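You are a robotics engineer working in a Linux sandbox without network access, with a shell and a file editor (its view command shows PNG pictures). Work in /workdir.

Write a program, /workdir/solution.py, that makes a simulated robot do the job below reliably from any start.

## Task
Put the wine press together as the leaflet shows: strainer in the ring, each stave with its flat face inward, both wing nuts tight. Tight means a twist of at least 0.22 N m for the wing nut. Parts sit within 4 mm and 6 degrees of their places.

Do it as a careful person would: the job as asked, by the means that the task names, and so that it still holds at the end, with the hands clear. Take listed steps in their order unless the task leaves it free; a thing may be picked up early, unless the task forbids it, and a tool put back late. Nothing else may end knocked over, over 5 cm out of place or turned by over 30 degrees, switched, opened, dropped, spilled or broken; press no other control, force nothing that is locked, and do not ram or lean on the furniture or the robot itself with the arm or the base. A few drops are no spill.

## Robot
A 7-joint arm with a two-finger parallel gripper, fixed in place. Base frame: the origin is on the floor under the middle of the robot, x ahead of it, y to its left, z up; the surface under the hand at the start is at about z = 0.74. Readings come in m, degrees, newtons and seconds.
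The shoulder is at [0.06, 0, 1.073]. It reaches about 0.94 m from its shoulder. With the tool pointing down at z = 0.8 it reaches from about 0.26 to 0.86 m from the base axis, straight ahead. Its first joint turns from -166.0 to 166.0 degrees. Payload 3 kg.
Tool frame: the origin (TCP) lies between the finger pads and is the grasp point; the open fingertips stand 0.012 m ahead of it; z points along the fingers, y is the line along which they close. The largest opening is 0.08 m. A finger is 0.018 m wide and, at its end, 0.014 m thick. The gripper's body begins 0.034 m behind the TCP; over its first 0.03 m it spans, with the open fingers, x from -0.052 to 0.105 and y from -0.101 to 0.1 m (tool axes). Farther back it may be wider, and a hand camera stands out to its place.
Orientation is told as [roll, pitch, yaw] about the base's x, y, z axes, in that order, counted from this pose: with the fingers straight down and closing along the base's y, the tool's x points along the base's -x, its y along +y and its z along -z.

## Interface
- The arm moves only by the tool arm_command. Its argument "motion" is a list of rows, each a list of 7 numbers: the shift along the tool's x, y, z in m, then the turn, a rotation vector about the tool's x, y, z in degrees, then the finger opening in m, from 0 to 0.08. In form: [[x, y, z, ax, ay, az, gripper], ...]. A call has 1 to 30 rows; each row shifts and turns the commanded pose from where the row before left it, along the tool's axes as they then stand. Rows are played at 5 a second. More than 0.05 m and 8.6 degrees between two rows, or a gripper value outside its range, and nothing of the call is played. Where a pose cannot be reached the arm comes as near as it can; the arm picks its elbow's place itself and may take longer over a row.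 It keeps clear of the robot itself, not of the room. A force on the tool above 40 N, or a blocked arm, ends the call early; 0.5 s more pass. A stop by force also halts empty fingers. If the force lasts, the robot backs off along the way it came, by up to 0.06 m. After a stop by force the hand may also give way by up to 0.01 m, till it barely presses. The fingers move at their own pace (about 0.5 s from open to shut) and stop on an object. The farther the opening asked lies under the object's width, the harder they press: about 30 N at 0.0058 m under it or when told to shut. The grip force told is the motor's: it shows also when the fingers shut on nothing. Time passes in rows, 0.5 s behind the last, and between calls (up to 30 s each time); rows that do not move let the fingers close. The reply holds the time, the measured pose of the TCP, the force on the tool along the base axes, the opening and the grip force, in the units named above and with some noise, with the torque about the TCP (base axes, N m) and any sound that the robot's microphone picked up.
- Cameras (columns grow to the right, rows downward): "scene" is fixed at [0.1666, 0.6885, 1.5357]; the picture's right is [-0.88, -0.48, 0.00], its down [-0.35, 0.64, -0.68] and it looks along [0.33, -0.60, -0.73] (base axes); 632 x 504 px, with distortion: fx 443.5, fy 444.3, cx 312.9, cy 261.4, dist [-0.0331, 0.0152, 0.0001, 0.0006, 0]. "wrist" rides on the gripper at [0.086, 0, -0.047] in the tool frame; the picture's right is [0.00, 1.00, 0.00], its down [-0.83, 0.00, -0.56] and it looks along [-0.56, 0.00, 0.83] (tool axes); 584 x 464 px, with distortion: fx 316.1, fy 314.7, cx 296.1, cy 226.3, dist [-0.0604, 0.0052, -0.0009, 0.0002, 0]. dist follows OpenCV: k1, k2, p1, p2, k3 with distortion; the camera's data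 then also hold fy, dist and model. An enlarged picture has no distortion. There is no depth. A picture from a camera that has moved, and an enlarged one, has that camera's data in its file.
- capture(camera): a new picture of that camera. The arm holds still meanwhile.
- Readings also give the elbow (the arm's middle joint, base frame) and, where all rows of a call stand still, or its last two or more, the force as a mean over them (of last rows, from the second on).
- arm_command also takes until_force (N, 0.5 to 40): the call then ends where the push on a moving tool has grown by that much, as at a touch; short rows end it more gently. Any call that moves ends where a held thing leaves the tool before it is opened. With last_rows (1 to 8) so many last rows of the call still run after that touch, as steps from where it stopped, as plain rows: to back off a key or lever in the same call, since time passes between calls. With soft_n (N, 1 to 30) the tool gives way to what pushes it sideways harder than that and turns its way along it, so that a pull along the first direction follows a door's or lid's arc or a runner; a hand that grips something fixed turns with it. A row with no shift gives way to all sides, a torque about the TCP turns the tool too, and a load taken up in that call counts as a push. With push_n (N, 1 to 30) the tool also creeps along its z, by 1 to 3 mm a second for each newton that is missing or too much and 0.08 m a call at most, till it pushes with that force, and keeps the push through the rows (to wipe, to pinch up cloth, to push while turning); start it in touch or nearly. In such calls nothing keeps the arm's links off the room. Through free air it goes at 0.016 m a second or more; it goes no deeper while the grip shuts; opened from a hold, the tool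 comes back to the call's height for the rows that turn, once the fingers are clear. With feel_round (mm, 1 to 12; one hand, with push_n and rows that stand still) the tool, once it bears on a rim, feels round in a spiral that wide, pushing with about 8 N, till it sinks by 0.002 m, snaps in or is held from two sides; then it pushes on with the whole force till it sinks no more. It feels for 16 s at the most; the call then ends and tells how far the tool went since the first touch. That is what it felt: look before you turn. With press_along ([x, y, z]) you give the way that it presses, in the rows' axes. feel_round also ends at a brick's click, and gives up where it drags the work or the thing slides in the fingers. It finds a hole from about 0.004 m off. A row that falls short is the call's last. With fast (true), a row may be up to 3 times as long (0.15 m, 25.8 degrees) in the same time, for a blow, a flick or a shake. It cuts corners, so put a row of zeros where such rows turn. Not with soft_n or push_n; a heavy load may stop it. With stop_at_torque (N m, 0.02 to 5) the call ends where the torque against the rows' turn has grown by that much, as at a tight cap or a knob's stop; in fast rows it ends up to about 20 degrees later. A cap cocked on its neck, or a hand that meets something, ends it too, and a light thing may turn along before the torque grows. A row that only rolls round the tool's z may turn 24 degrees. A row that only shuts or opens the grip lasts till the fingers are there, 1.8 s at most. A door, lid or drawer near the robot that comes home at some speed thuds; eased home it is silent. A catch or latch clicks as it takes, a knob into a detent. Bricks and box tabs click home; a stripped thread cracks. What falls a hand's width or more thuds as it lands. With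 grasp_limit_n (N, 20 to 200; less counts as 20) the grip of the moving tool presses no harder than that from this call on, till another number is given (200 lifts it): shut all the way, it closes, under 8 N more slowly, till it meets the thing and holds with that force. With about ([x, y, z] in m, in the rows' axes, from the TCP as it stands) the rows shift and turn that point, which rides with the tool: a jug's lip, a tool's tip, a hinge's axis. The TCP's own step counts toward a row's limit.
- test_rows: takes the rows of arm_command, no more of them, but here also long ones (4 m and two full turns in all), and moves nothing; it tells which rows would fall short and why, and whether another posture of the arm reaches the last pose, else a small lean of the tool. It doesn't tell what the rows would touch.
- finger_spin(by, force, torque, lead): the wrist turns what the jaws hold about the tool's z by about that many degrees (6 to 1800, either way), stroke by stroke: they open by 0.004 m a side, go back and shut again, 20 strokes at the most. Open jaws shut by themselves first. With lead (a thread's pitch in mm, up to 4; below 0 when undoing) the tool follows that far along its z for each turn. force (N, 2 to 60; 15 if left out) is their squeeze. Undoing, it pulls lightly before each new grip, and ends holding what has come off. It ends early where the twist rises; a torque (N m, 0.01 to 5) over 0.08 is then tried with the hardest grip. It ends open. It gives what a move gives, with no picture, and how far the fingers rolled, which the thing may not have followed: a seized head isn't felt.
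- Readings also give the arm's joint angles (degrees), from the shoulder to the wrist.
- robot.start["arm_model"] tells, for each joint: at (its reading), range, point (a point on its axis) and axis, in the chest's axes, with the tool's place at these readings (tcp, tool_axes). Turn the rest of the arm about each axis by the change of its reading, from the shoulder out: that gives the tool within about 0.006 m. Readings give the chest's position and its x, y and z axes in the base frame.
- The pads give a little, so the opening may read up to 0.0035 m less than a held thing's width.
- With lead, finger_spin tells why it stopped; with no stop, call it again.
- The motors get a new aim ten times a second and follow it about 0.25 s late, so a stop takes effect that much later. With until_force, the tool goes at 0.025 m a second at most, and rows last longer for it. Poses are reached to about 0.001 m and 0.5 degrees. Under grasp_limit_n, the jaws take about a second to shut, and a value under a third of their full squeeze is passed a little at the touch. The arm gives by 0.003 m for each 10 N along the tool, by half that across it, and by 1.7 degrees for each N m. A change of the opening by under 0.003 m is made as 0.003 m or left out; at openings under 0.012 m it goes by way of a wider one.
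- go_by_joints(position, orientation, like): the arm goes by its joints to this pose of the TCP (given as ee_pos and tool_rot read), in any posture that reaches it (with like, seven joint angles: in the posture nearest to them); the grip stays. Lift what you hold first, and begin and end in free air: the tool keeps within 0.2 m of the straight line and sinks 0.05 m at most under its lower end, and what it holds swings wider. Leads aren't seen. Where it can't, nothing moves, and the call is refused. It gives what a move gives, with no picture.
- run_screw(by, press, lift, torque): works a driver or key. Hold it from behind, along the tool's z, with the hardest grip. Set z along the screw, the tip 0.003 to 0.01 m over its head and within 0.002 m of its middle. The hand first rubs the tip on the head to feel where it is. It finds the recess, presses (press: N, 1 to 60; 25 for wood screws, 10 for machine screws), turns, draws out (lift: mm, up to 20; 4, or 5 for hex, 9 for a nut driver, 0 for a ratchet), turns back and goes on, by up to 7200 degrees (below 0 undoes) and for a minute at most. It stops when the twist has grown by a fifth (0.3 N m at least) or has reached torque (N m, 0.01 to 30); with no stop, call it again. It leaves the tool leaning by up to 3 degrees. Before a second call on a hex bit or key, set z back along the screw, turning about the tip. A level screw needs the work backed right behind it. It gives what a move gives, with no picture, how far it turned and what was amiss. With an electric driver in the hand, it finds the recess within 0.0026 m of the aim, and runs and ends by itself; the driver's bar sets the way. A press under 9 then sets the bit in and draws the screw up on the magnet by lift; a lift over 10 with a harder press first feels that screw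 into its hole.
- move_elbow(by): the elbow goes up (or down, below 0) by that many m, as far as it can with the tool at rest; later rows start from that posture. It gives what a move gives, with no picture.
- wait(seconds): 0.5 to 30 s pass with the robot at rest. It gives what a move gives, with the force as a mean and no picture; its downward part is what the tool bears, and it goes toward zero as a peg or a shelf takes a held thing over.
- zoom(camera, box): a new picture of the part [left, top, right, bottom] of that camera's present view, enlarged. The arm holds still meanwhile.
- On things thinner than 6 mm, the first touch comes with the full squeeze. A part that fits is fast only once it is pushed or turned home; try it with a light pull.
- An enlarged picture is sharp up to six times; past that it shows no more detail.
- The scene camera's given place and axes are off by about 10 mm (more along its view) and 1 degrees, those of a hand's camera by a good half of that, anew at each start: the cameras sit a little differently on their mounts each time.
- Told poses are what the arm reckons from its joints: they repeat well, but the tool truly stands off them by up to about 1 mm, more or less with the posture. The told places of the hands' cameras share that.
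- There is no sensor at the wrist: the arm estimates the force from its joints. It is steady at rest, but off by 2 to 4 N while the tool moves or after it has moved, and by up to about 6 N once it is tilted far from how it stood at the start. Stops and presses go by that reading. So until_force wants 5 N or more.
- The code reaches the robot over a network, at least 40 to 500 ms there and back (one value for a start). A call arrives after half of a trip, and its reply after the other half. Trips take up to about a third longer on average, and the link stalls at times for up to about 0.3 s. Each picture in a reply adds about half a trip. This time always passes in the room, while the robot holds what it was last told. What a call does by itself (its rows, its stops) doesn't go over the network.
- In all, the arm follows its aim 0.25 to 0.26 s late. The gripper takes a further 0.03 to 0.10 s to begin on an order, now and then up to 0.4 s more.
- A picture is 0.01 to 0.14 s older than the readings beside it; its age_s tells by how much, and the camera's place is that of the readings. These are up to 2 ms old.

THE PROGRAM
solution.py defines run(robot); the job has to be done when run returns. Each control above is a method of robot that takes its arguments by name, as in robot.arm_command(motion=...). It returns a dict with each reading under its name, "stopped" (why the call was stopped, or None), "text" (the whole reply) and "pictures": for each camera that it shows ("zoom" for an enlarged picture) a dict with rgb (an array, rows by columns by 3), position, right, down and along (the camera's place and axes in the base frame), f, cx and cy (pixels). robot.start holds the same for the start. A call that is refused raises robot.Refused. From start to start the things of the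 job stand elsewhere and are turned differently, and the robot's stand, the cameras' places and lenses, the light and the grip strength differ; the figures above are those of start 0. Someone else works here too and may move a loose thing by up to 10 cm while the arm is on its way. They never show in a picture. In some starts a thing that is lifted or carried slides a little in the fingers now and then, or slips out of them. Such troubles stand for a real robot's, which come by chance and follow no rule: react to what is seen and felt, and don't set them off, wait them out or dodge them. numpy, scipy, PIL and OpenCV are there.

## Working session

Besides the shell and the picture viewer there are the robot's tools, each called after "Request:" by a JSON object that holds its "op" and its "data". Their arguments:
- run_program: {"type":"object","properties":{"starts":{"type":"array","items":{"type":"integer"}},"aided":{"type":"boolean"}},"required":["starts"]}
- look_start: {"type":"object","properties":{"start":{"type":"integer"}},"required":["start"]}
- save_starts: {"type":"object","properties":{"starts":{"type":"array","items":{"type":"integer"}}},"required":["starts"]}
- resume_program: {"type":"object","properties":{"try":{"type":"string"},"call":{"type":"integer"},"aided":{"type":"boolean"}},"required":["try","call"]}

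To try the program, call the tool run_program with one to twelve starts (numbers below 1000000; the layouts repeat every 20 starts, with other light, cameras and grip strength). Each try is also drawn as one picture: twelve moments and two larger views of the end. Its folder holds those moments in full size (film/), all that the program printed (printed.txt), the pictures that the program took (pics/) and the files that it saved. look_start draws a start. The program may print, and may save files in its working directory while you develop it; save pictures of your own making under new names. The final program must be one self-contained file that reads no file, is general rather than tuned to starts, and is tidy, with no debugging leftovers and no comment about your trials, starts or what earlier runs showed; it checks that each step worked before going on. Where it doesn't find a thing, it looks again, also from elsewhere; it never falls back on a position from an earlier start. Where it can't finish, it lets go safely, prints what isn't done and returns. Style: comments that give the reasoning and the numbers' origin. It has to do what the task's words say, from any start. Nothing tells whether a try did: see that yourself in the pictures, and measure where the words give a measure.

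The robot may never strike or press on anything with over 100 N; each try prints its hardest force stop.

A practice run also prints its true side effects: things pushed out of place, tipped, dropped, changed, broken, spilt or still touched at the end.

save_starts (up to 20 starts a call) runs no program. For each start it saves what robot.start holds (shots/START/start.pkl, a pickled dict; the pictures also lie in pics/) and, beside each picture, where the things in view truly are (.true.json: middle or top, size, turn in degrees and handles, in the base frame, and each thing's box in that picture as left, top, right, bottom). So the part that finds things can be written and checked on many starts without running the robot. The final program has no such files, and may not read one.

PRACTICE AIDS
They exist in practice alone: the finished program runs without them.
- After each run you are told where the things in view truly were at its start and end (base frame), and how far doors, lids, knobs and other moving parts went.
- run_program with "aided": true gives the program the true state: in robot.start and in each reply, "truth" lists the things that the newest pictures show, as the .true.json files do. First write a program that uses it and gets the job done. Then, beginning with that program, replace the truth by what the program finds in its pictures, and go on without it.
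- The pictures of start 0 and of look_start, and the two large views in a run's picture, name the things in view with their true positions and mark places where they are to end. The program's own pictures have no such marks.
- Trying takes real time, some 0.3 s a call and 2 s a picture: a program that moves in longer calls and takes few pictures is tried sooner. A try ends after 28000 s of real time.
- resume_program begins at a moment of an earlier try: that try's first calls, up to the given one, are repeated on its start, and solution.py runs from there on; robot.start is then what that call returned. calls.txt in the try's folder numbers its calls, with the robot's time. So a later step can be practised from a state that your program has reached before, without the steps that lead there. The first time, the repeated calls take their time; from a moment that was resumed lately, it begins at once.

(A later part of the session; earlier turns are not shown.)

```bash
cd /workdir; ls; wc -l src/*.py; cat lg.sh; cat mk.sh
```

```text
__pycache__
at.sh
bak
dev
lg.sh
mk.sh
mont.py
pics
runs
shots
solution.py
src
start0
v
   353 src/a_geometry.py
   258 src/b_vision.py
   235 src/c_arm.py
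   491 src/d_bench.py
   377 src/e_handler.py
   133 src/f_strays.py
   192 src/g_nuts.py
   146 src/h_job.py
  2185 total
#!/bin/sh
# lg.sh run 'step' : condensed log from a step on
awk -v p="===== $2" 'index($0,p){f=1} f' runs/$1/log.txt | cut -c1-${W:-200} | grep -v -E "fit +pic|fit [0-9]+_wingnut.* 0\.[0-5][0-9]? \[|review .* True|find .*s $|identify .* True|fit [0-9]+_(pan|rack|crossbar|ring).* 0\.[7-9]"
#!/bin/sh
cd /workdir; cat src/[a-y]_*.py "$@" > solution.py; python3 -m py_compile solution.py
```

```bash
cd /workdir; W=220 ./lg.sh 036_start12 "stave 5 0" | head -150
```

```text
 397.1 ===== stave 5 0
 397.1   choose 1.0s cost 0 open 0.021 [[0.69, -41.35, -0.0, -0.0], [0.45, 176.75, 0.11, -0.1]]
 402.9   fit 151_stave pic 76  0.94 [ 1.2 -0.6 -0.2][ 0.2  0.2 -0.1] [[ 0.6587 -0.3465  0.7464] yaw -161.6 lean 0.3]
 408.5   feel False left [-0.5  0.   0.2] | p [ 0.6571 -0.3467  0.8683] pol [-41.  -0.  -0.] F [0.3, 1.1, 0.3] T [-0.11, 0.08, 0.1] w 0.0195 
 409.6   fit 152_stave pic 77  0.91 [ 0.  -0.7 -0.1][0.4 0.  0.2] [[ 0.6587 -0.3472  0.7464] yaw -161.4 lean 0.7]
 413.8   feel False left [ 0.  -0.2  0.2] | p [ 0.6566 -0.3467  0.8332] pol [-41.  -0.  -1.] F [0.4, 0.5, -0.5] T [-0.09, 0.08, 0.11] w 0.0195 
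 416.1   grip 0.0 34.2 | p [ 0.6565 -0.3467  0.8332] pol [-41.  -0.  -1.] F [-0.4, 0.1, -0.4] T [-0.09, 0.13, 0.11] w 0.0125 
 417.6 take stave 17s 
 417.6   choose 0.6s cost 0 open 0.019 [[0.45, 176.83, 0.34, -0.09]]
 428.5   fit 153_stave pic 78 HELD 0.84 [ 0.3 -0.3  0.2][-0.2  0.5  0. ] [[0.5111 0.0142 0.9516] yaw 88.7 lean 0.6]
 428.5 bring  17s 
 436.8   feel False left [0.4 0.4 0.4] | p [0.5113 0.0158 0.8996] pol [176.   1.  -0.] F [0.3, 1.8, 0.4] T [-0.2, 0.05, 0.06] w 0.0125 
 437.9   fit 157_stave pic 81 HELD 0.25 [ 0.   0.  -0.5][0. 0. 0.] [[0.5114 0.0148 0.8124] yaw 88.2 lean 0.2]
 437.9   fit 158_stave pic 81 HELD 0.72 [-0.  -0.4 27.3][0. 0. 0.] [[0.5114 0.0145 0.8402] yaw 88.2 lean 0.2]
 437.9   fit 159_stave pic 81 HELD 0.49 [-0.  -0.3 24.5][0. 0. 0.] [[0.5114 0.0147 0.8254] yaw 88.2 lean 0.2]
 442.8   feel True left [  0.4   0.4 -29.1] | p [0.5112 0.0157 0.8767] pol [176.   1.   0.] F [1.0, 0.1, 1.0] T [-0.06, 0.12, 0.02] w 0.0125 stopped in row 2: the force on the tool changed by
 444.0   fit 161_stave pic 83 HELD 0.72 [-0.  -0.1  4.9][0. 0. 0.] [[0.5114 0.0143 0.8223] yaw 88.7 lean 0.2]
 444.0   fit 162_stave pic 83 HELD 0.75 [-0.  -0.1  4.9][0. 0. 0.] [[0.5114 0.0143 0.8223] yaw 88.7 lean 0.2]
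 444.0   fit 163_stave pic 83 HELD 0.66 [-0.  -0.4 26.2][0. 0. 0.] [[0.5114 0.0142 0.8316] yaw 88.7 lean 0.2]
 449.1   feel True left [ 0.1 -0.2 -8.6] | p [0.5115 0.0164 0.8764] pol [177.   1.   0.] F [1.0, -0.4, 1.4] T [-0.09, 0.2, 0.13] w 0.0125 stopped in row 2: the force on the tool changed by
 449.1 !! set_in the stave met something on its way down
 451.5 recover  4s 
 451.5 ===== stave 5 1
 451.5 !! choose no pose of the hand is both in reach and clear
 451.5 !! bring no pose of the hand is both in reach and clear
 451.5 !! set_in no pose of the hand is both in reach and clear
 451.5   choose 0.5s cost 0 open 0.019 [[0.36, 167.84, 0.72, 0.03]]
 456.4   fit 164_stave pic 84 HELD 0.69 [ 1.   0.4 -2.6][-1.3  0.3 -0. ] [[0.3289 0.2412 0.9497] yaw 120.0 lean 1.3]
 456.4   fit 165_stave pic 84 HELD 0.66 [-0.4 -0.3  4.1][-0.4 -0.3  0. ] [[0.326  0.2431 0.9563] yaw -60.0 lean 0.3]
 456.4   fit 166_stave pic 84 HELD 0.71 [ 0.7  0.2 -2. ][-0.9  0.3 -0. ] [[0.3286 0.241  0.9502] yaw 120.0 lean 1.0]
 456.4   fit 167_stave pic 84 HELD 0.74 [ 0.9  0.  -0.4][-0.7  0.4 -0. ] [[0.3287 0.241  0.9398] yaw 120.0 lean 0.8]
 456.4   fit 168_stave pic 84 HELD 0.77 [ -6.1  -3.6 -11.6][7.2 0.2 0.1] [[0.33   0.2419 0.9415] yaw 120.0 lean 2.9]
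 456.4   fit 169_stave pic 84 HELD 0.68 [ 8.4  4.7 -3. ][-10.2   0.4  -0.2] [[0.3282 0.2408 0.9501] yaw 120.0 lean 0.4]
 456.4   fit 170_stave pic 84 HELD 0.71 [-12.7  -7.2 -12.2][14.6  0.   0.2] [[0.3313 0.2428 0.9434] yaw 120.0 lean 5.5]
 456.4   fit 171_stave pic 84 HELD 0.7 [15.9  9.  -5.6][-19.4   0.4  -0.4] [[0.3277 0.2405 0.9499] yaw 120.0 lean 0.6]
 456.4 bring  7s 
 462.5   feel True left [ -0.2  -0.8 -20.5] | p [0.3273 0.243  0.8253] pol [168.   1.   1.] F [-1.2, -1.5, -0.2] T [0.11, -0.07, 0.06] w 0.0125 stopped in row 2: the force on the tool changed by
 462.5 !! set_in the stave met something on its way down
 462.5 !! set_down the stave met something on its way down
 465.4 recover  3s 
 465.4   choose 0.5s cost 0 open 0.019 [[0.36, 167.89, 1.26, 1.19]]
 468.9   fit 172_stave pic 86 HELD 0.72 [-1.8 -1.1 -0.7][1.5 0.  0. ] [[0.3263 0.2399 0.9511] yaw 120.0 lean 1.4]
 468.9   fit 173_stave pic 86 HELD 0.73 [-2.4 -1.2 -4. ][-2. -0.  0.] [[0.3244 0.2422 0.9478] yaw -60.0 lean 1.9]
 468.9   fit 174_stave pic 86 HELD 0.72 [-2.1 -1.3 -0.8][1.9 0.  0. ] [[0.326  0.2397 0.951 ] yaw 120.0 lean 1.8]
 468.9   fit 175_stave pic 86 HELD 0.76 [-2.1 -1.6 -1.1][1.9 0.  0. ] [[0.3257 0.2395 0.9387] yaw 120.0 lean 1.8]
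 468.9   fit 176_stave pic 86 HELD 0.72 [-10.5  -6.2  -8. ][11.4  0.   0.2] [[0.3262 0.2398 0.9446] yaw 120.0 lean 1.3]
 468.9   fit 177_stave pic 86 HELD 0.68 [6.  3.4 1.5][-7.2  0.1 -0.1] [[0.3256 0.2394 0.9541] yaw 120.0 lean 2.6]
 468.9   fit 178_stave pic 86 HELD 0.74 [-18.4 -10.6 -10.3][20.7  0.   0.3] [[0.3266 0.2401 0.9448] yaw 120.0 lean 0.5]
 468.9   fit 179_stave pic 86 HELD 0.73 [ 14.   8. -10.][-17.2   0.1  -0.3] [[0.3253 0.2392 0.9453] yaw 120.0 lean 2.7]
 468.9 bring  6s 
 473.8   STOP 10 {} | p [0.3272 0.2425 0.8252] pol [168.   1.  -0.] F [-0.1, 0.3, 0.2] T [-0.06, -0.02, 0.07] w 0.0125 stopped in row 10: the force on the tool passed it
 473.8 !! set_in the arm did not get to its aim (stopped in row 10: the force on the tool passed its limit at 103 N (the readings are from after the stop); the commanded pose is now the measured one)
 473.8 !! set_down the arm did not get to its aim (stopped in row 10: the force on the tool passed its limit at 103 N (the readings are from after the stop); the commanded pose is now the measured one)
 476.3 recover  3s 
 476.3 ===== stave 5 3
 476.3 !! choose no pose of the hand is both in reach and clear
 476.3 !! bring no pose of the hand is both in reach and clear
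 476.3 !! set_in no pose of the hand is both in reach and clear
 476.3   choose 0.5s cost 0 open 0.019 [[0.36, 108.14, 0.21, -0.98]]
 481.1   fit 180_stave pic 88 HELD 0.7 [-2.8  1.3  0.5][2.5 0.1 0. ] [[0.3247 0.2431 0.9521] yaw 60.4 lean 2.5]
 481.1   fit 181_stave pic 88 HELD 0.75 [ -3.1   1.7 -11.8][-2.4 -0.1  0. ] [[0.3258 0.2459 0.9398] yaw -119.6 lean 2.4]
 481.1   fit 182_stave pic 88 HELD 0.7 [-3.5  1.7 -6. ][3.1 0.1 0. ] [[0.324  0.2435 0.9456] yaw 60.4 lean 3.1]
 481.1   fit 183_stave pic 88 HELD 0.73 [-3.9  1.7 -1.3][3.1 0.1 0. ] [[0.3237 0.2437 0.9383] yaw 60.4 lean 3.1]
 481.1   fit 184_stave pic 88 HELD 0.7 [-11.8   6.4  -6.6][12.6  0.1  0.2] [[0.3244 0.2433 0.9457] yaw 60.4 lean 2.6]
 481.1   fit 185_stave pic 88 HELD 0.68 [ 4.9 -3.1  1.3][-5.7  0.2 -0.1] [[0.3237 0.2436 0.954 ] yaw 60.4 lean 4.3]
 481.1   fit 186_stave pic 88 HELD 0.68 [-19.5  11.   -4.2][21.5  0.1  0.4] [[0.3251 0.2429 0.9507] yaw 60.3 lean 1.5]
 481.1   fit 187_stave pic 88 HELD 0.68 [12.7 -7.5 -1.5][-14.8   0.2  -0.3] [[0.3231 0.2439 0.9539] yaw 60.4 lean 5.2]
 481.1 bring  8s 
 486.1   STOP 10 {} | p [0.3292 0.2419 0.8249] pol [108.  -2.  -2.] F [-0.7, -0.4, -0.2] T [-0.03, 0.03, 0.05] w 0.0125 stopped in row 10: the force on the tool passed it
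 486.1 !! set_in the arm did not get to its aim (stopped in row 10: the force on the tool passed its limit at 42 N (the readings are from after the stop); the commanded pose is now the measured one)
 486.1 !! set_down the arm did not get to its aim (stopped in row 10: the force on the tool passed its limit at 42 N (the readings are from after the stop); the commanded pose is now the measured one)
 488.7 recover  2s 
 488.7   choose 0.4s cost 0 open 0.019 [[0.36, -41.91, 0.96, 2.69]]
 497.8   UNTWIST [ 0.5  0.2 -0.4][-0.  -0.2 -0.1] [2.7, -41.2, 36.1, 151.7, 25.1, 65.6, 20.4] | p [0.3267 0.2395 1.0593] pol [-42.  -0.  -0.] F [0.4, 0.1, 0.9] T [-0.13, 0.1, 0.05] w 0.0125 
 500.2   fit 188_stave pic 90 HELD 0.62 [-1.7  0.2 -1.9][-1.3  0.1 -0. ] [[0.3253 0.241  0.9503] yaw -90.3 lean 1.3]
 500.2   fit 189_stave pic 90 HELD 0.71 [ -1.7   0.3 -10.3][ 1.  -0.2 -0. ] [[0.3253 0.2382 0.9419] yaw 89.7 lean 1.1]
 500.2   fit 190_stave pic 90 HELD 0.63 [-1.2  0.2 -2.4][-0.8  0.2 -0. ] [[0.3258 0.2411 0.9498] yaw -90.3 lean 0.9]
 500.2   fit 191_stave pic 90 HELD 0.64 [-0.3  0.5  1.7][-0.2  0.2 -0. ] [[0.3261 0.2411 0.9419] yaw -90.3 lean 0.4]
 500.2   fit 192_stave pic 90 HELD 0.61 [ 7.7  0.2 -2.5][7.9 0.1 0.2] [[0.3247 0.241  0.9503] yaw -90.3 lean 2.2]
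 500.2   fit 193_stave pic 90 HELD 0.67 [-9.4  0.1 -0.6][-8.6  0.1 -0.2] [[0.3275 0.241  0.9527] yaw -90.2 lean 1.3]
 500.2   fit 194_stave pic 90 HELD 0.63 [16.5  0.  -4.4][16.7  0.1  0.3] [[0.3238 0.241  0.9508] yaw -90.3 lean 3.3]
 500.2   fit 195_stave pic 90 HELD 0.67 [-17.7   0.2  -1.5][-17.    0.2  -0.4] [[0.3288 0.2411 0.9546] yaw -90.2 lean 2.9]
 500.2 bring  15s 
 506.4   feel True left [ -0.3  -0.9 -17.5] | p [0.3269 0.2402 0.8246] pol [-42.  -0.   2.] F [-0.8, -0.5, 3.3] T [0.09, 0.14, 0.06] w 0.0125 stopped in row 2: the force on the tool changed by
 506.4 !! set_in the stave met something on its way down
 506.4 !! set_down the stave met something on its way down
 509.0 recover  3s 
 509.0 ===== stave 5 5
 509.0 !! choose no pose of the hand is both in reach and clear
 509.0 !! bring no pose of the hand is both in reach and clear
 509.0 !! set_in no pose of the hand is both in reach and clear
 509.0   choose 0.6s cost 0 open 0.019 [[0.36, 108.14, -0.95, -1.57]]
 516.2   fit 197_stave pic 92 HELD 0.7 [-1.5  1.3  1.7][ 1.7 -0.1  0. ] [[0.3262 0.241  0.9538] yaw 60.6 lean 2.2]
 516.2   fit 198_stave pic 92 HELD 0.76 [ -1.2   1.3 -11.2][-1.1  0.1  0. ] [[0.3279 0.2436 0.9409] yaw -119.4 lean 1.5]
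 516.2   fit 199_stave pic 92 HELD 0.7 [-1.5  1.3  1.8][ 1.7 -0.1  0. ] [[0.3262 0.241  0.9539] yaw 60.6 lean 2.2]
 516.2   fit 200_stave pic 92 HELD 0.76 [-1.7  1.2 -1.7][ 1.1 -0.2  0. ] [[0.3263 0.2411 0.9384] yaw 60.6 lean 1.6]
 516.2   fit 201_stave pic 92 HELD 0.71 [-10.    6.2  -9.3][10.7 -0.2  0.2] [[0.3267 0.2408 0.9435] yaw 60.5 lean 1.2]
 516.2   fit 202_stave pic 92 HELD 0.69 [ 6.8 -3.4  0.3][-7.3 -0.1 -0.1] [[0.3256 0.2413 0.9535] yaw 60.6 lean 3.1]
 516.2   fit 203_stave pic 92 HELD 0.76 [-18.2  11.  -16. ][19.9 -0.2  0.3] [[0.3271 0.2407 0.9392] yaw 60.5 lean 0.6]
 516.2   fit 204_stave pic 92 HELD 0.68 [14.7 -7.8 -2. ][-16.2  -0.   -0.3] [[0.3247 0.2416 0.9541] yaw 60.6 lean 4.2]
 516.2 bring  11s 
 521.2   STOP 10 {} | p [0.3296 0.2416 0.825 ] pol [108.  -3.  -2.] F [-1.0, -0.7, 3.6] T [-0.04, -0.06, 0.07] w 0.0125 stopped in row 10: the force on the tool passed it
 521.2 !! set_in the arm did not get to its aim (stopped in row 10: the force on the tool passed its limit at 55 N (the readings are from after the stop); the commanded pose is now the measured one)
 521.2 !! set_down the arm did not get to its aim (stopped in row 10: the force on the tool passed its limit at 55 N (the readings are from after the stop); the commanded pose is now the measured one)
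 523.6 recover  3s 
 523.6   choose 0.5s cost 3 open 0.019 [[0.42, 96.19, -3.0, -1.44]]
 527.7   fit 205_stave pic 94 HELD 0.7 [-0.1 -0.1  2.4][0.  0.1 0. ] [[0.3066 0.3395 0.954 ] yaw 60.0 lean 0.3]
 527.7   fit 206_stave pic 94 HELD 0.71 [0.3 0.1 1.1][ 0.1 -0.1  0. ] [[0.3083 0.342  0.9528] yaw -120.0 lean 0.3]
 527.7   fit 207_stave pic 94 HELD 0.71 [ 0.  -0.2  2.6][ 0.   0.1 -0. ] [[0.3067 0.3394 0.9542] yaw 60.0 lean 0.3]
 527.7   fit 208_stave pic 94 HELD 0.72 [-0.3 -0.3  2.1][-0.3  0.1 -0. ] [[0.307  0.3392 0.9418] yaw 60.0 lean 0.6]
 527.7   fit 209_stave pic 94 HELD 0.73 [-7.9  4.4 -8.5][9.1 0.1 0.2] [[0.3075 0.339  0.9439] yaw 60.0 lean 1.2]
 527.7   fit 210_stave pic 94 HELD 0.69 [ 8.  -4.8  4.5][-8.8  0.2 -0.2] [[0.306  0.3398 0.9571] yaw 60.0 lean 0.9]
 527.7   fit 211_stave pic 94 HELD 0.73 [-15.6   9.  -10.6][17.9  0.   0.3] [[0.3081 0.3387 0.9442] yaw 59.9 lean 2.4]
 527.7   fit 212_stave pic 94 HELD 0.68 [15.6 -9.2 -2.2][-17.6   0.2  -0.4] [[0.3052 0.3402 0.9532] yaw 60.0 lean 2.1]
 527.7 bring  8s 
 532.6   STOP 10 {} | p [0.3084 0.3414 0.825 ] pol [96. -3. -2.] F [-0.3, -0.3, 1.9] T [-0.08, -0.04, 0.08] w 0.0125 stopped in row 10: the force on the tool passed it
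 532.6 !! set_in the arm did not get to its aim (stopped in row 10: the force on the tool passed its limit at 60 N (the readings are from after the stop); the commanded pose is now the measured one)
 532.6 !! set_down the arm did not get to its aim (stopped in row 10: the force on the tool passed its limit at 60 N (the readings are from after the stop); the commanded pose is now the measured one)
 535.1 recover  3s 
 535.1 ===== stave 5 7
```

```bash
cd /workdir; cat src/e_handler.py
```

```text
# ------------------------------------------------------------------- pick and place

class Seat:
    """Where a part is to go.

    poses are in the carrier's axes, or in the base frame if there is none, and any of them will do.
    entry is how far above its seat the part meets the rim that guides it.  drops are the heights at
    which it may be let go, and twist is how far it has to be turned clockwise before that.  vantage
    is the step of the tool that brings the seat into sight where the part hides it."""

    def __init__(self, carrier, poses, entry=0.0, drops=(0.0,), twist=0, costs=None, vantage=(0, 0, 0)):
        self.carrier, self.poses, self.entry, self.drops, self.twist = carrier, poses, entry, drops, twist
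        self.costs, self.vantage = costs or [0] * len(poses), shift(*vantage)

    def placed(self, pose):
        return self.carrier.pose @ pose if self.carrier else pose

    def ways(self, grasp):
        """(cost, legs, seat pose, drop) for each way to set in a part that is held so."""
        for (pose, cost), drop in itertools.product(zip(self.poses, self.costs), self.drops):
            goal = self.placed(pose)
            tool = shift(z=drop) @ goal @ inv(grasp)
            if tool[2, 2] > -0.45:
                continue
            turned = [swung(tool, at(goal), -angle) for angle in range(self.twist, 0, -25)]
            yield cost + 500 * drop, [[tool, *turned[::-1]]], pose, drop

    def miss(self, part):
        """The shift from the nearest seat pose to a part, and the angle between the two."""
        errors = [(part.centre() - apply(self.placed(pose), part.middle), as_step(inv(self.placed(pose)) @ part.pose))
                  for pose in self.poses]
        return min(((gap, norm(d[3:5] if part.round else d[3:])) for gap, d in errors),
                   key=lambda error: norm(error[0]) + 0.001 * error[1])


class Landing(Seat):
    """Spots of the table for a part.  If it is laid down, the hand has to get at it again with a lean of
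    30 degrees, from which it can be stood up."""

    def __init__(self, part, poses, costs):
        super().__init__(None, poses, costs=costs)
        self.middle = part.middle

    def ways(self, grasp):
        for cost, legs, pose, drop in super().ways(grasp):
            if 45 < lean_of(pose) < 135:
                legs = legs + [[hand_down(apply(pose, self.middle) + 0.015 * UP, bearing(pose[:3, 2]), 30)]]
            yield cost, legs, pose, drop


def turns(pose, period):
    return [pose @ turn(z=yaw) for yaw in range(0, 360, period)]


# A grip is (cost, opening, width of the part, tool pose in the part's axes).

def wall_grips(radius, width, top):
    """On a ring's wall, between two slots.  It takes 10 mm of wall to keep the far side from sagging."""
    return [(abs(pitch), width + 0.014, width,
             turn(z=angle) @ hand_down([radius, 0, top + FINGERTIP - 0.01], yaw, pitch))
            for angle in range(15, 360, 30) for yaw in (90, -90) for pitch in (0, 12)]


def stave_grip(yaw, pitch, depth):
    """The fingertips' lowest corner is depth under the top, and the pads' middle on the stave's axis."""
    hand = hand_down([0, 0, 0], yaw, pitch)
    corner = FINGERTIP * np.cos(np.radians(pitch)) + 0.009 * abs(np.sin(np.radians(pitch)))
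    return shift(*-0.006 * hand[:2, 2], STAVE_LENGTH - depth + corner) @ hand


RING_GRIPS = wall_grips((RING_IN + RING_OUT) / 2, RING_OUT - RING_IN, RING_HEIGHT)
HOOP_GRIPS = wall_grips((HOOP_IN + HOOP_OUT) / 2, HOOP_OUT - HOOP_IN, HOOP_HEIGHT)
STRAINER_GRIPS = [(0, 0.035, 0.018, hand_down([0, 0, KNOB_TOP - 0.005], yaw, pitch))
                  for yaw in range(0, 360, 30) for pitch in (0, -12, 12, 25)]
CROSSBAR_GRIPS = [(0, 0.04, 0.02, hand_down([0, 0, HANDLE_HEIGHT], yaw, pitch)) for yaw in (0, 180) for pitch in (0, -8, 8)]
# Across its thickness a stave can be set in between its neighbours.  A deep grip holds best, but next
# to a post the hand has to stay higher, above the step.  Across its width, the fingers have to stay
# above the neighbours, and they keep to one side where another stave leans on it.
STAVE_GRIPS = [(cost + 0.1 * abs(pitch), width + 0.008, width, shift(middle) @ stave_grip(yaw + half, pitch, depth))
               for cost, width, middle, yaw, depth in ((0, 0.013, 0.0015, 90, 0.03), (12, 0.01, 0, 90, 0.0135),
                                                       (24, 0.0238, 0, 0, 0.016), (32, 0.0238, 0, 0, 0.009),
                                                       (45, 0.0238, 0.006, 0, 0.012), (45, 0.0238, -0.006, 0, 0.012))
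               for half in (0, 180) for pitch in range(-60, 61, 10)]


def lying_nut_grip(tilt, yaw, pitch, gap):
    """Across the tips of a nut that lies so tilted.  One tip may rest on the table, so the pads' lowest
    corner goes right under the tips, to a gap above the table."""
    rest, hand = resting(NUT, turn(x=tilt)), hand_down([0, 0, 0], yaw, pitch)
    side = 1 if hand[2, 0] < 0 else -1
    lowest, under = apply(hand, [[side * x, 0, FINGERTIP] for x in (0.009, 0.009 * np.tanh(abs(pitch) / 22))])
    tips = apply(rest, [0, 0, WING_MIDDLE])
    return inv(rest) @ shift(*(tips - under)[:2], gap - lowest[2]) @ hand


# Across the wings' tips.  On a standing nut the pads' ends pass the tips' middle by 5.5 mm, or by
# less where the hand has to stay clear of the crossbar's handle.
NUT_GRIPS = [(cost, 0.058, 2 * WING_REACH, hand_down([0, 0, WING_MIDDLE], yaw, pitch) @ shift(z=past - FINGERTIP))
             for cost, past in ((0, 0.0055), (6, 0.003), (15, 0.001), (25, 0.0))
             for yaw in (90, -90) for pitch in range(-60, 61, 10)]
LYING_NUT_GRIPS = [(cost + abs(tilt) - 90, 0.058, 2 * WING_REACH, lying_nut_grip(tilt, yaw, pitch, gap))
                   for tilt in (90, -90, 118, -118) for cost, gap in ((0, 0.0013), (8, 0.0022)) for yaw in (90, -90)
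                   for pitch in (0, 12, -12, 22, -22, 30, -30, 40, -40)]
# Where something is in the way of that, a nut can be moved by its hub: round it if it stands, and by
# its two faces, with one finger between the wings, if it lies.
HUB_GRIPS = [(30, 0.034, 2 * HUB_RADIUS, hand_down([0, 0, 0.014], yaw, pitch))
             for yaw in (0, 180) for pitch in range(-45, 46, 15)]
HUB_GRIPS += [(30, 0.044, 0.0145, shift(z=0.007) @ turn(x=side + tipped) @ hand_down([0, 0, 0.006], yaw, pitch))
              for side in (90, -90) for tipped in (0, 28, -28) for yaw in (0, 180) for pitch in range(-45, 46, 15)]


def stray_grips():
    """On a stave that lies anyhow.  The flatter the hand comes, the nearer it keeps to the end on its
    side, so that the stave stays clear of the palm.  The fingertips pass its axis by up to 4 mm."""
    grips, stave = [], surface(STAVE)
    for (width, yaw), half, pitch in itertools.product(((0.013, 90), (0.0238, 0)), (0, 180), range(-150, 151, 10)):
        for slide, (cost, past) in itertools.product((0, 0.015, -0.015), ((0, 0.004), (10, 0.001))):
            along = 0.035 * np.cos(np.radians(pitch)) + slide
            tool = hand_down([0.0015, 0, STAVE_LENGTH / 2 + along], yaw + half, pitch) @ shift(z=past - FINGERTIP)
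            tool = tool @ shift(z=-0.009 / np.tan(np.radians(np.clip(abs(wrap(pitch, 180)), 40, 90))))
            if abs(along) < 0.035 and distance(stave, place(hand_shapes(0.08)[4:], tool)).min() > 0.004:
                grips.append((cost + 300 * abs(slide), width + 0.01, width, tool))
    return grips


GRIPS = {"ring": RING_GRIPS, "strainer": STRAINER_GRIPS, "stave": STAVE_GRIPS, "hoop": HOOP_GRIPS,
         "crossbar": CROSSBAR_GRIPS, "wing nut": NUT_GRIPS}
MOVING_GRIPS = {**GRIPS, "stave": stray_grips(), "wing nut": NUT_GRIPS + LYING_NUT_GRIPS + HUB_GRIPS}
# (cost, pose) in which to set a part down on the table.  Lying down is for when the arm cannot turn
# it upright in one go.  A nut falls back on its base from a tilt of up to 40 degrees.
NUT_LANDINGS = [(0, 0), (5, 15), (10, 28), (100, 90), (200, 118)]
LANDINGS = {"stave": [(0, STANDING), (0, OTHER_END_UP)] + [(100, rest) for rest, _ in STAVE_RESTS],
            "wing nut": [(cost, resting(NUT, turn(x=sign * tilt))) for cost, tilt in NUT_LANDINGS for sign in (1, -1)]}

IN_HAND = [0.0015, 0.0007, 0.002, 1.5, 2.5, 1.5]   # how far a part may shift and turn in the fingers
# Rounds of tries for a part that lands on the rim of its seat, in level axes with x as the hand's.
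# The seats take a part from about 1.3 mm off.
SEARCH = [[(0, 0), (0, 0)], [(0, 0), (0.0015, 0), (-0.0015, 0)], [(0, 0), (0, 0.0013), (0, -0.0013)],
          [(0, 0), (0.003, 0), (-0.003, 0)]]


class Handler(Bench):
    """Takes parts, carries them, and sets them in by sight and by feel."""

    def __init__(self, arm):
        super().__init__(arm)
        self.hold_width = 0.0

    def sight(self, part):
        """Measure a part from where the hand is; False if it is not there."""
        before = part.pose
        spread = NEAR if part.carrier else np.multiply(NEAR, [2, 2, 1, 1, 1, 2])
        if not self.measure(part, self.play_of(part, before, spread)):
            return False
        # The ring has 1.5 mm of play in the pan; what has moved it farther has moved the whole press.
        return part is not self.ring or part.carrier is None or norm((at(part.pose) - at(self.pan.pose))[:2]) < 0.003

    def choose_grip(self, part, grips, seat):
        """A grip in which the fingers close on nothing but the part, and with which it can be set into a seat."""
        options = []
        for grip in grips:
            cost, opening, width, hold = grip
            tool = part.pose @ hold
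            if tool[2, 2] < -0.45 and self.room(apply(tool, finger_points(width)), part) > 0.001:
                leg = [tool @ shift(z=-0.08), tool]
                options += [(cost + more, opening, [leg, *legs], grip) for more, legs, *_ in seat.ways(inv(hold))]
        return self.choose(options, part)[3]

    def take(self, part, grips, seat):
        """Pick a part up for a seat."""
        obscure = False   # it is in its place, but does not show well from where the hand comes
        for _ in range(4):
            _, opening, width, hold = self.choose_grip(part, grips, seat)
            self.arm.opening = opening
            self.travel(self.aloft(part.pose @ hold @ shift(z=-0.08)))
            self.arm.rest()
            here, before = self.arm.aim, part.cloud()
            if not self.review():
                continue
            if self.arm.aim is not here:
                self.travel(here)
                self.arm.rest()
            if not (self.sight(part) or obscure):
                self.find(part)
                obscure = norm(part.cloud() - before).max() < 0.003
            elif norm(part.cloud() - before).max() < 0.006:
                break
        else:
            raise Trouble(f"the {part.name} is not where it seems to be")
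        if any(self.descend(part.pose @ hold @ shift(z=-back)) for back in (0.08, 0.035)):
            raise Trouble(f"the hand met something on its way to the {part.name}")
        self.arm.rest()
        if not (self.sight(part) or obscure):
            raise Trouble(f"the {part.name} is no longer where it was")
        tool = part.pose @ hold
        self.arm.go(tool @ shift(z=-0.028))
        if self.descend(tool) and norm(at(self.arm.pose) - at(tool)) > 0.002:
            raise Trouble(f"the hand met something on its way to the {part.name}")
        self.arm.grip(0.0)
        # The pads give, so that the opening may read up to 3.5 mm under the width.
        if not width - 0.0035 < self.arm.width < width + 0.2 * opening:
            self.arm.grip(opening)
            raise Trouble(f"the fingers did not close on the {part.name}")
        self.held, self.grasp, self.hold_width = part, inv(self.arm.pose) @ part.pose, self.arm.width
        # The fingers centre the part between them.
        self.grasp = shift(y=-apply(self.grasp, at(hold))[1]) @ self.grasp
        part.carrier = None
        self.arm.go(raised(self.arm.aim, self.arm.aim[2, 3] + 0.024), pace=0.012)

    def check_hold(self):
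        """See how the part hangs in the fingers now; False if it has turned so far that plans have to change."""
        part, before = self.held, self.grasp
        if self.arm.width < 0.002:
            raise Trouble(f"the {part.name} has slipped out of the fingers")
        picture = self.picture_of(part, 0.012)
        spread, slid = np.array(IN_HAND), [before, shift(z=0.012) @ before]
        grasps = slid + [turn(y=pivot) @ before for pivot in (10, -10, 20, -20)]
        if part.shapes is STAVE:
            # The pads lie flat on it, so that it can only slide and pivot.  The pivot shows at its far end.
            ends = apply(part.pose, [[0, 0, 0.003], [0, 0, STAVE_LENGTH - 0.003]])
            if hidden(ends, picture.eye, bodies(other for other in self.known(part) if other.shapes is STAVE)).any():
                spread, grasps = spread * [0, 0, 1, 0, 0, 0], slid
            else:   # from so near its steps show plainly which face is the flat one
                grasps.insert(0, before @ shift(2 * np.clip(inv(before)[0, 3], 0, 0.0015)) @ turn(z=180))
            spread = spread * [1, 1, 1, 0.15, 1, 0.15]
        trials = [self.fitted(part, part.pose, spread, picture, frame=self.arm.pose)]
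        for grasp in grasps:
            if max(trials, key=by_merit)[0] < 0.75:
                share, pose = self.fitted(part, self.arm.pose @ grasp, spread * [3, 1, 3, 2, 2, 1], picture,
                                          frame=self.arm.pose)
                trials.append((share - 0.1, pose))   # a far guess has to do clearly better
        share, pose = max(trials, key=by_merit)
        if share > SURE:
            self.grasp = inv(self.arm.pose) @ pose
        self.known()
        return norm(as_step(inv(before) @ self.grasp)[3:]) < 8

    def bring(self, seat):
        """Carry the held part over its seat and measure both; returns the seat pose and the drop."""
        for _ in range(4):
            _, _, ((tool, *_), *_), pose, drop = self.choose((cost, round(self.hold_width + 0.006, 3), *more)
                                                             for cost, *more in seat.ways(self.grasp))
            self.travel(self.aloft(tool @ seat.vantage))
            self.arm.rest()
            here = self.arm.aim
            if not (self.check_hold() and self.review()):
                continue
            if self.arm.aim is not here:
                self.travel(here)
                self.arm.rest()
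            if seat.carrier is None or self.sight(seat.carrier):
                return pose, drop
            self.find(seat.carrier)
        raise Trouble(f"the {seat.carrier.name} is not where it seems to be")

    def set_in(self, seat, holds=None):
        """Lower the held part into its seat, trying round about if it lands on the rim.  It may pivot there,
        which shows only where it hangs free, so each round of tries begins from above."""
        for offsets in SEARCH:
            pose, drop = self.bring(seat)
            ahead = turn(z=yaw_of(self.arm.aim))
            if any(self.lower(seat, pose, drop, apply(ahead, [x, y, 0]), holds) for x, y in offsets):
                return
        raise Trouble(f"the {self.held.name} does not go in")

    def lower(self, seat, pose, drop, offset, holds):
        """One try at a seat; True if the part is in.  holds is the test of that, where its height does not tell."""
        arm, part = self.arm, self.held

        def tool_at(height, aside=(0, 0, 0)):
            goal = seat.placed(pose)
            if part.round:
                goal = goal @ turn(z=yaw_of(inv(goal) @ arm.pose @ self.grasp))
            return shift(*aside) @ shift(z=height) @ goal @ inv(self.grasp)

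        # From just over the rim both are measured again, in the posture that counts.
        hover = tool_at(seat.entry + 0.007) @ seat.vantage
        arm.go(raised(tool_at(0) if hover[2, 3] > arm.aim[2, 3] else hover, max(hover[2, 3], arm.aim[2, 3])))
        if self.descend(hover):
            if seat.carrier is None and arm.pose[2, 3] - hover[2, 3] < 0.012:
                return True   # it hangs lower than was thought, and is on the table already
            raise Trouble(f"the {part.name} met something on its way down")
        arm.rest()
        if not self.check_hold():
            raise Trouble(f"the {part.name} has turned in the fingers")
        if seat.carrier and not self.sight(seat.carrier):
            raise Trouble(f"the {seat.carrier.name} is no longer where it was")
        arm.go(raised(tool_at(0, offset), arm.aim[2, 3] - 0.003))
        self.descend(tool_at(drop or -0.002, offset))
        height = arm.pose[2, 3] - tool_at(0)[2, 3]
        if drop + 0.002 < height < seat.entry - 0.004:   # past the rim, and held up by friction
            arm.feel(tool_at(drop or -0.002, offset), 10)
        arm.rest()
        if holds:
            done = holds(height)
        else:
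            self.check_hold()   # on a rim it may have given way in the fingers
            gap, angle = seat.miss(part)
            done = gap[2] < max(drop + 0.003, seat.entry / 2) and angle < 5
        if not done:
            arm.go(raised(arm.aim, max(arm.aim[2, 3] + 0.005, tool_at(seat.entry + 0.005)[2, 3])), pace=0.01)
        return done

    def let_go(self, clear=0.007):
        """Open the fingers just clear of the part and back away from it."""
        part = self.held
        self.known()
        self.held = None
        self.arm.grip(round(self.hold_width + clear, 3))
        self.arm.go(raised(self.arm.aim, self.arm.aim[2, 3] + 0.03), pace=0.015)
        return part

    def free_spots(self, part):
        """Three points of the table that are in easy reach and have the most room round them."""
        radii, ways = (grid.ravel() for grid in np.meshgrid(np.arange(0.36, 0.66, 0.03), np.arange(-150, 150, 4)))
        spots = (SHOULDER + radii[:, None] * heading(ways)) * [1, 1, 0] + UP * self.table
        gaps = [norm(spots[:, None, :2] - other.cloud()[::7, :2]).min(1) for other in self.known(part)]
        room = np.min([*gaps, distance(spots, self.fixtures), -2 * distance(spots, self.top)], axis=0)
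        merit = np.minimum(room, 0.16) - 0.15 * abs(radii - 0.5) - 0.05 * norm(spots - part.centre())
        chosen = []
        for _ in range(3):
            chosen.append(spots[merit.argmax()])
            merit[norm(spots - chosen[-1]) < 0.08] = -np.inf
        return chosen

    def landing(self, part):
        """Where and how a part may be set down."""
        landings = LANDINGS.get(part.name, [(0, STANDING)])
        if self.held is part:   # if it hangs too badly for any of them, it is let go just over the table
            landings = landings + [(cost + 300, shift(z=0.008) @ pose) for cost, pose in landings]
        costs, poses = zip(*[(cost + 3 * rank, level(spot, yaw) @ pose)
                             for rank, spot in enumerate(self.free_spots(part))
                             for yaw in range(0, 360, 30) for cost, pose in landings])
        return Landing(part, poses, costs)

    def set_down(self, part):
        """Move a part to a free spot of the table, upright if the arm can manage that."""
        if self.held is not part:
            self.take(part, MOVING_GRIPS[part.name], self.landing(part))
        self.set_in(self.landing(part), lambda height: True)
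        self.let_go(0.012)
        self.find(part)

    def install(self, part, seat, holds=None):
        """Bring a part into its seat, by way of the table if it lies badly or hangs badly in the fingers."""
        if part.pose is None or part.lost:
            self.find(part)
        for _ in range(6):
            if self.held or lean_of(part.pose) < 30:
                with contextlib.suppress(Stuck):
                    if self.held is None:
                        self.take(part, GRIPS[part.name], seat)
                    return self.set_in(seat, holds)
            self.set_down(part)
        raise Stuck(f"the {part.name} cannot be brought to its place")

    def recover(self):
        """After a trouble: note what has fallen, and get clear of whatever was touched."""
        self.arm.rest()
        if self.held and self.arm.width < 0.002:
            self.known()
            part, self.held = self.held, None
            part.lost, part.attempts = True, 0
            while part.cloud()[:, 2].min() > self.table + 0.002 and self.room(part.cloud()) > 0:
                part.pose = shift(z=-0.002) @ part.pose
        rise = np.clip(self.aloft(self.arm.aim)[2, 3] - self.arm.aim[2, 3], 0, 0.03)
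        self.arm.play(line(self.arm.aim, raised(self.arm.aim, self.arm.aim[2, 3] + rise), 0.01))

    def press(self, point, depth, force):
        """Push down on a point with the shut fingertips, by depth at most."""
        tips = [hand_down(point, yaw, pitch) @ shift(z=-FINGERTIP) for yaw in range(0, 360, 15) for pitch in (0, 10, -10)]
        _, self.arm.opening, ((above,),) = self.choose((0, 0.0, [[shift(z=0.006) @ tip]]) for tip in tips)
        self.travel(above)
        self.arm.feel(shift(z=-0.006 - depth) @ above, force)
        self.arm.go(above)
```

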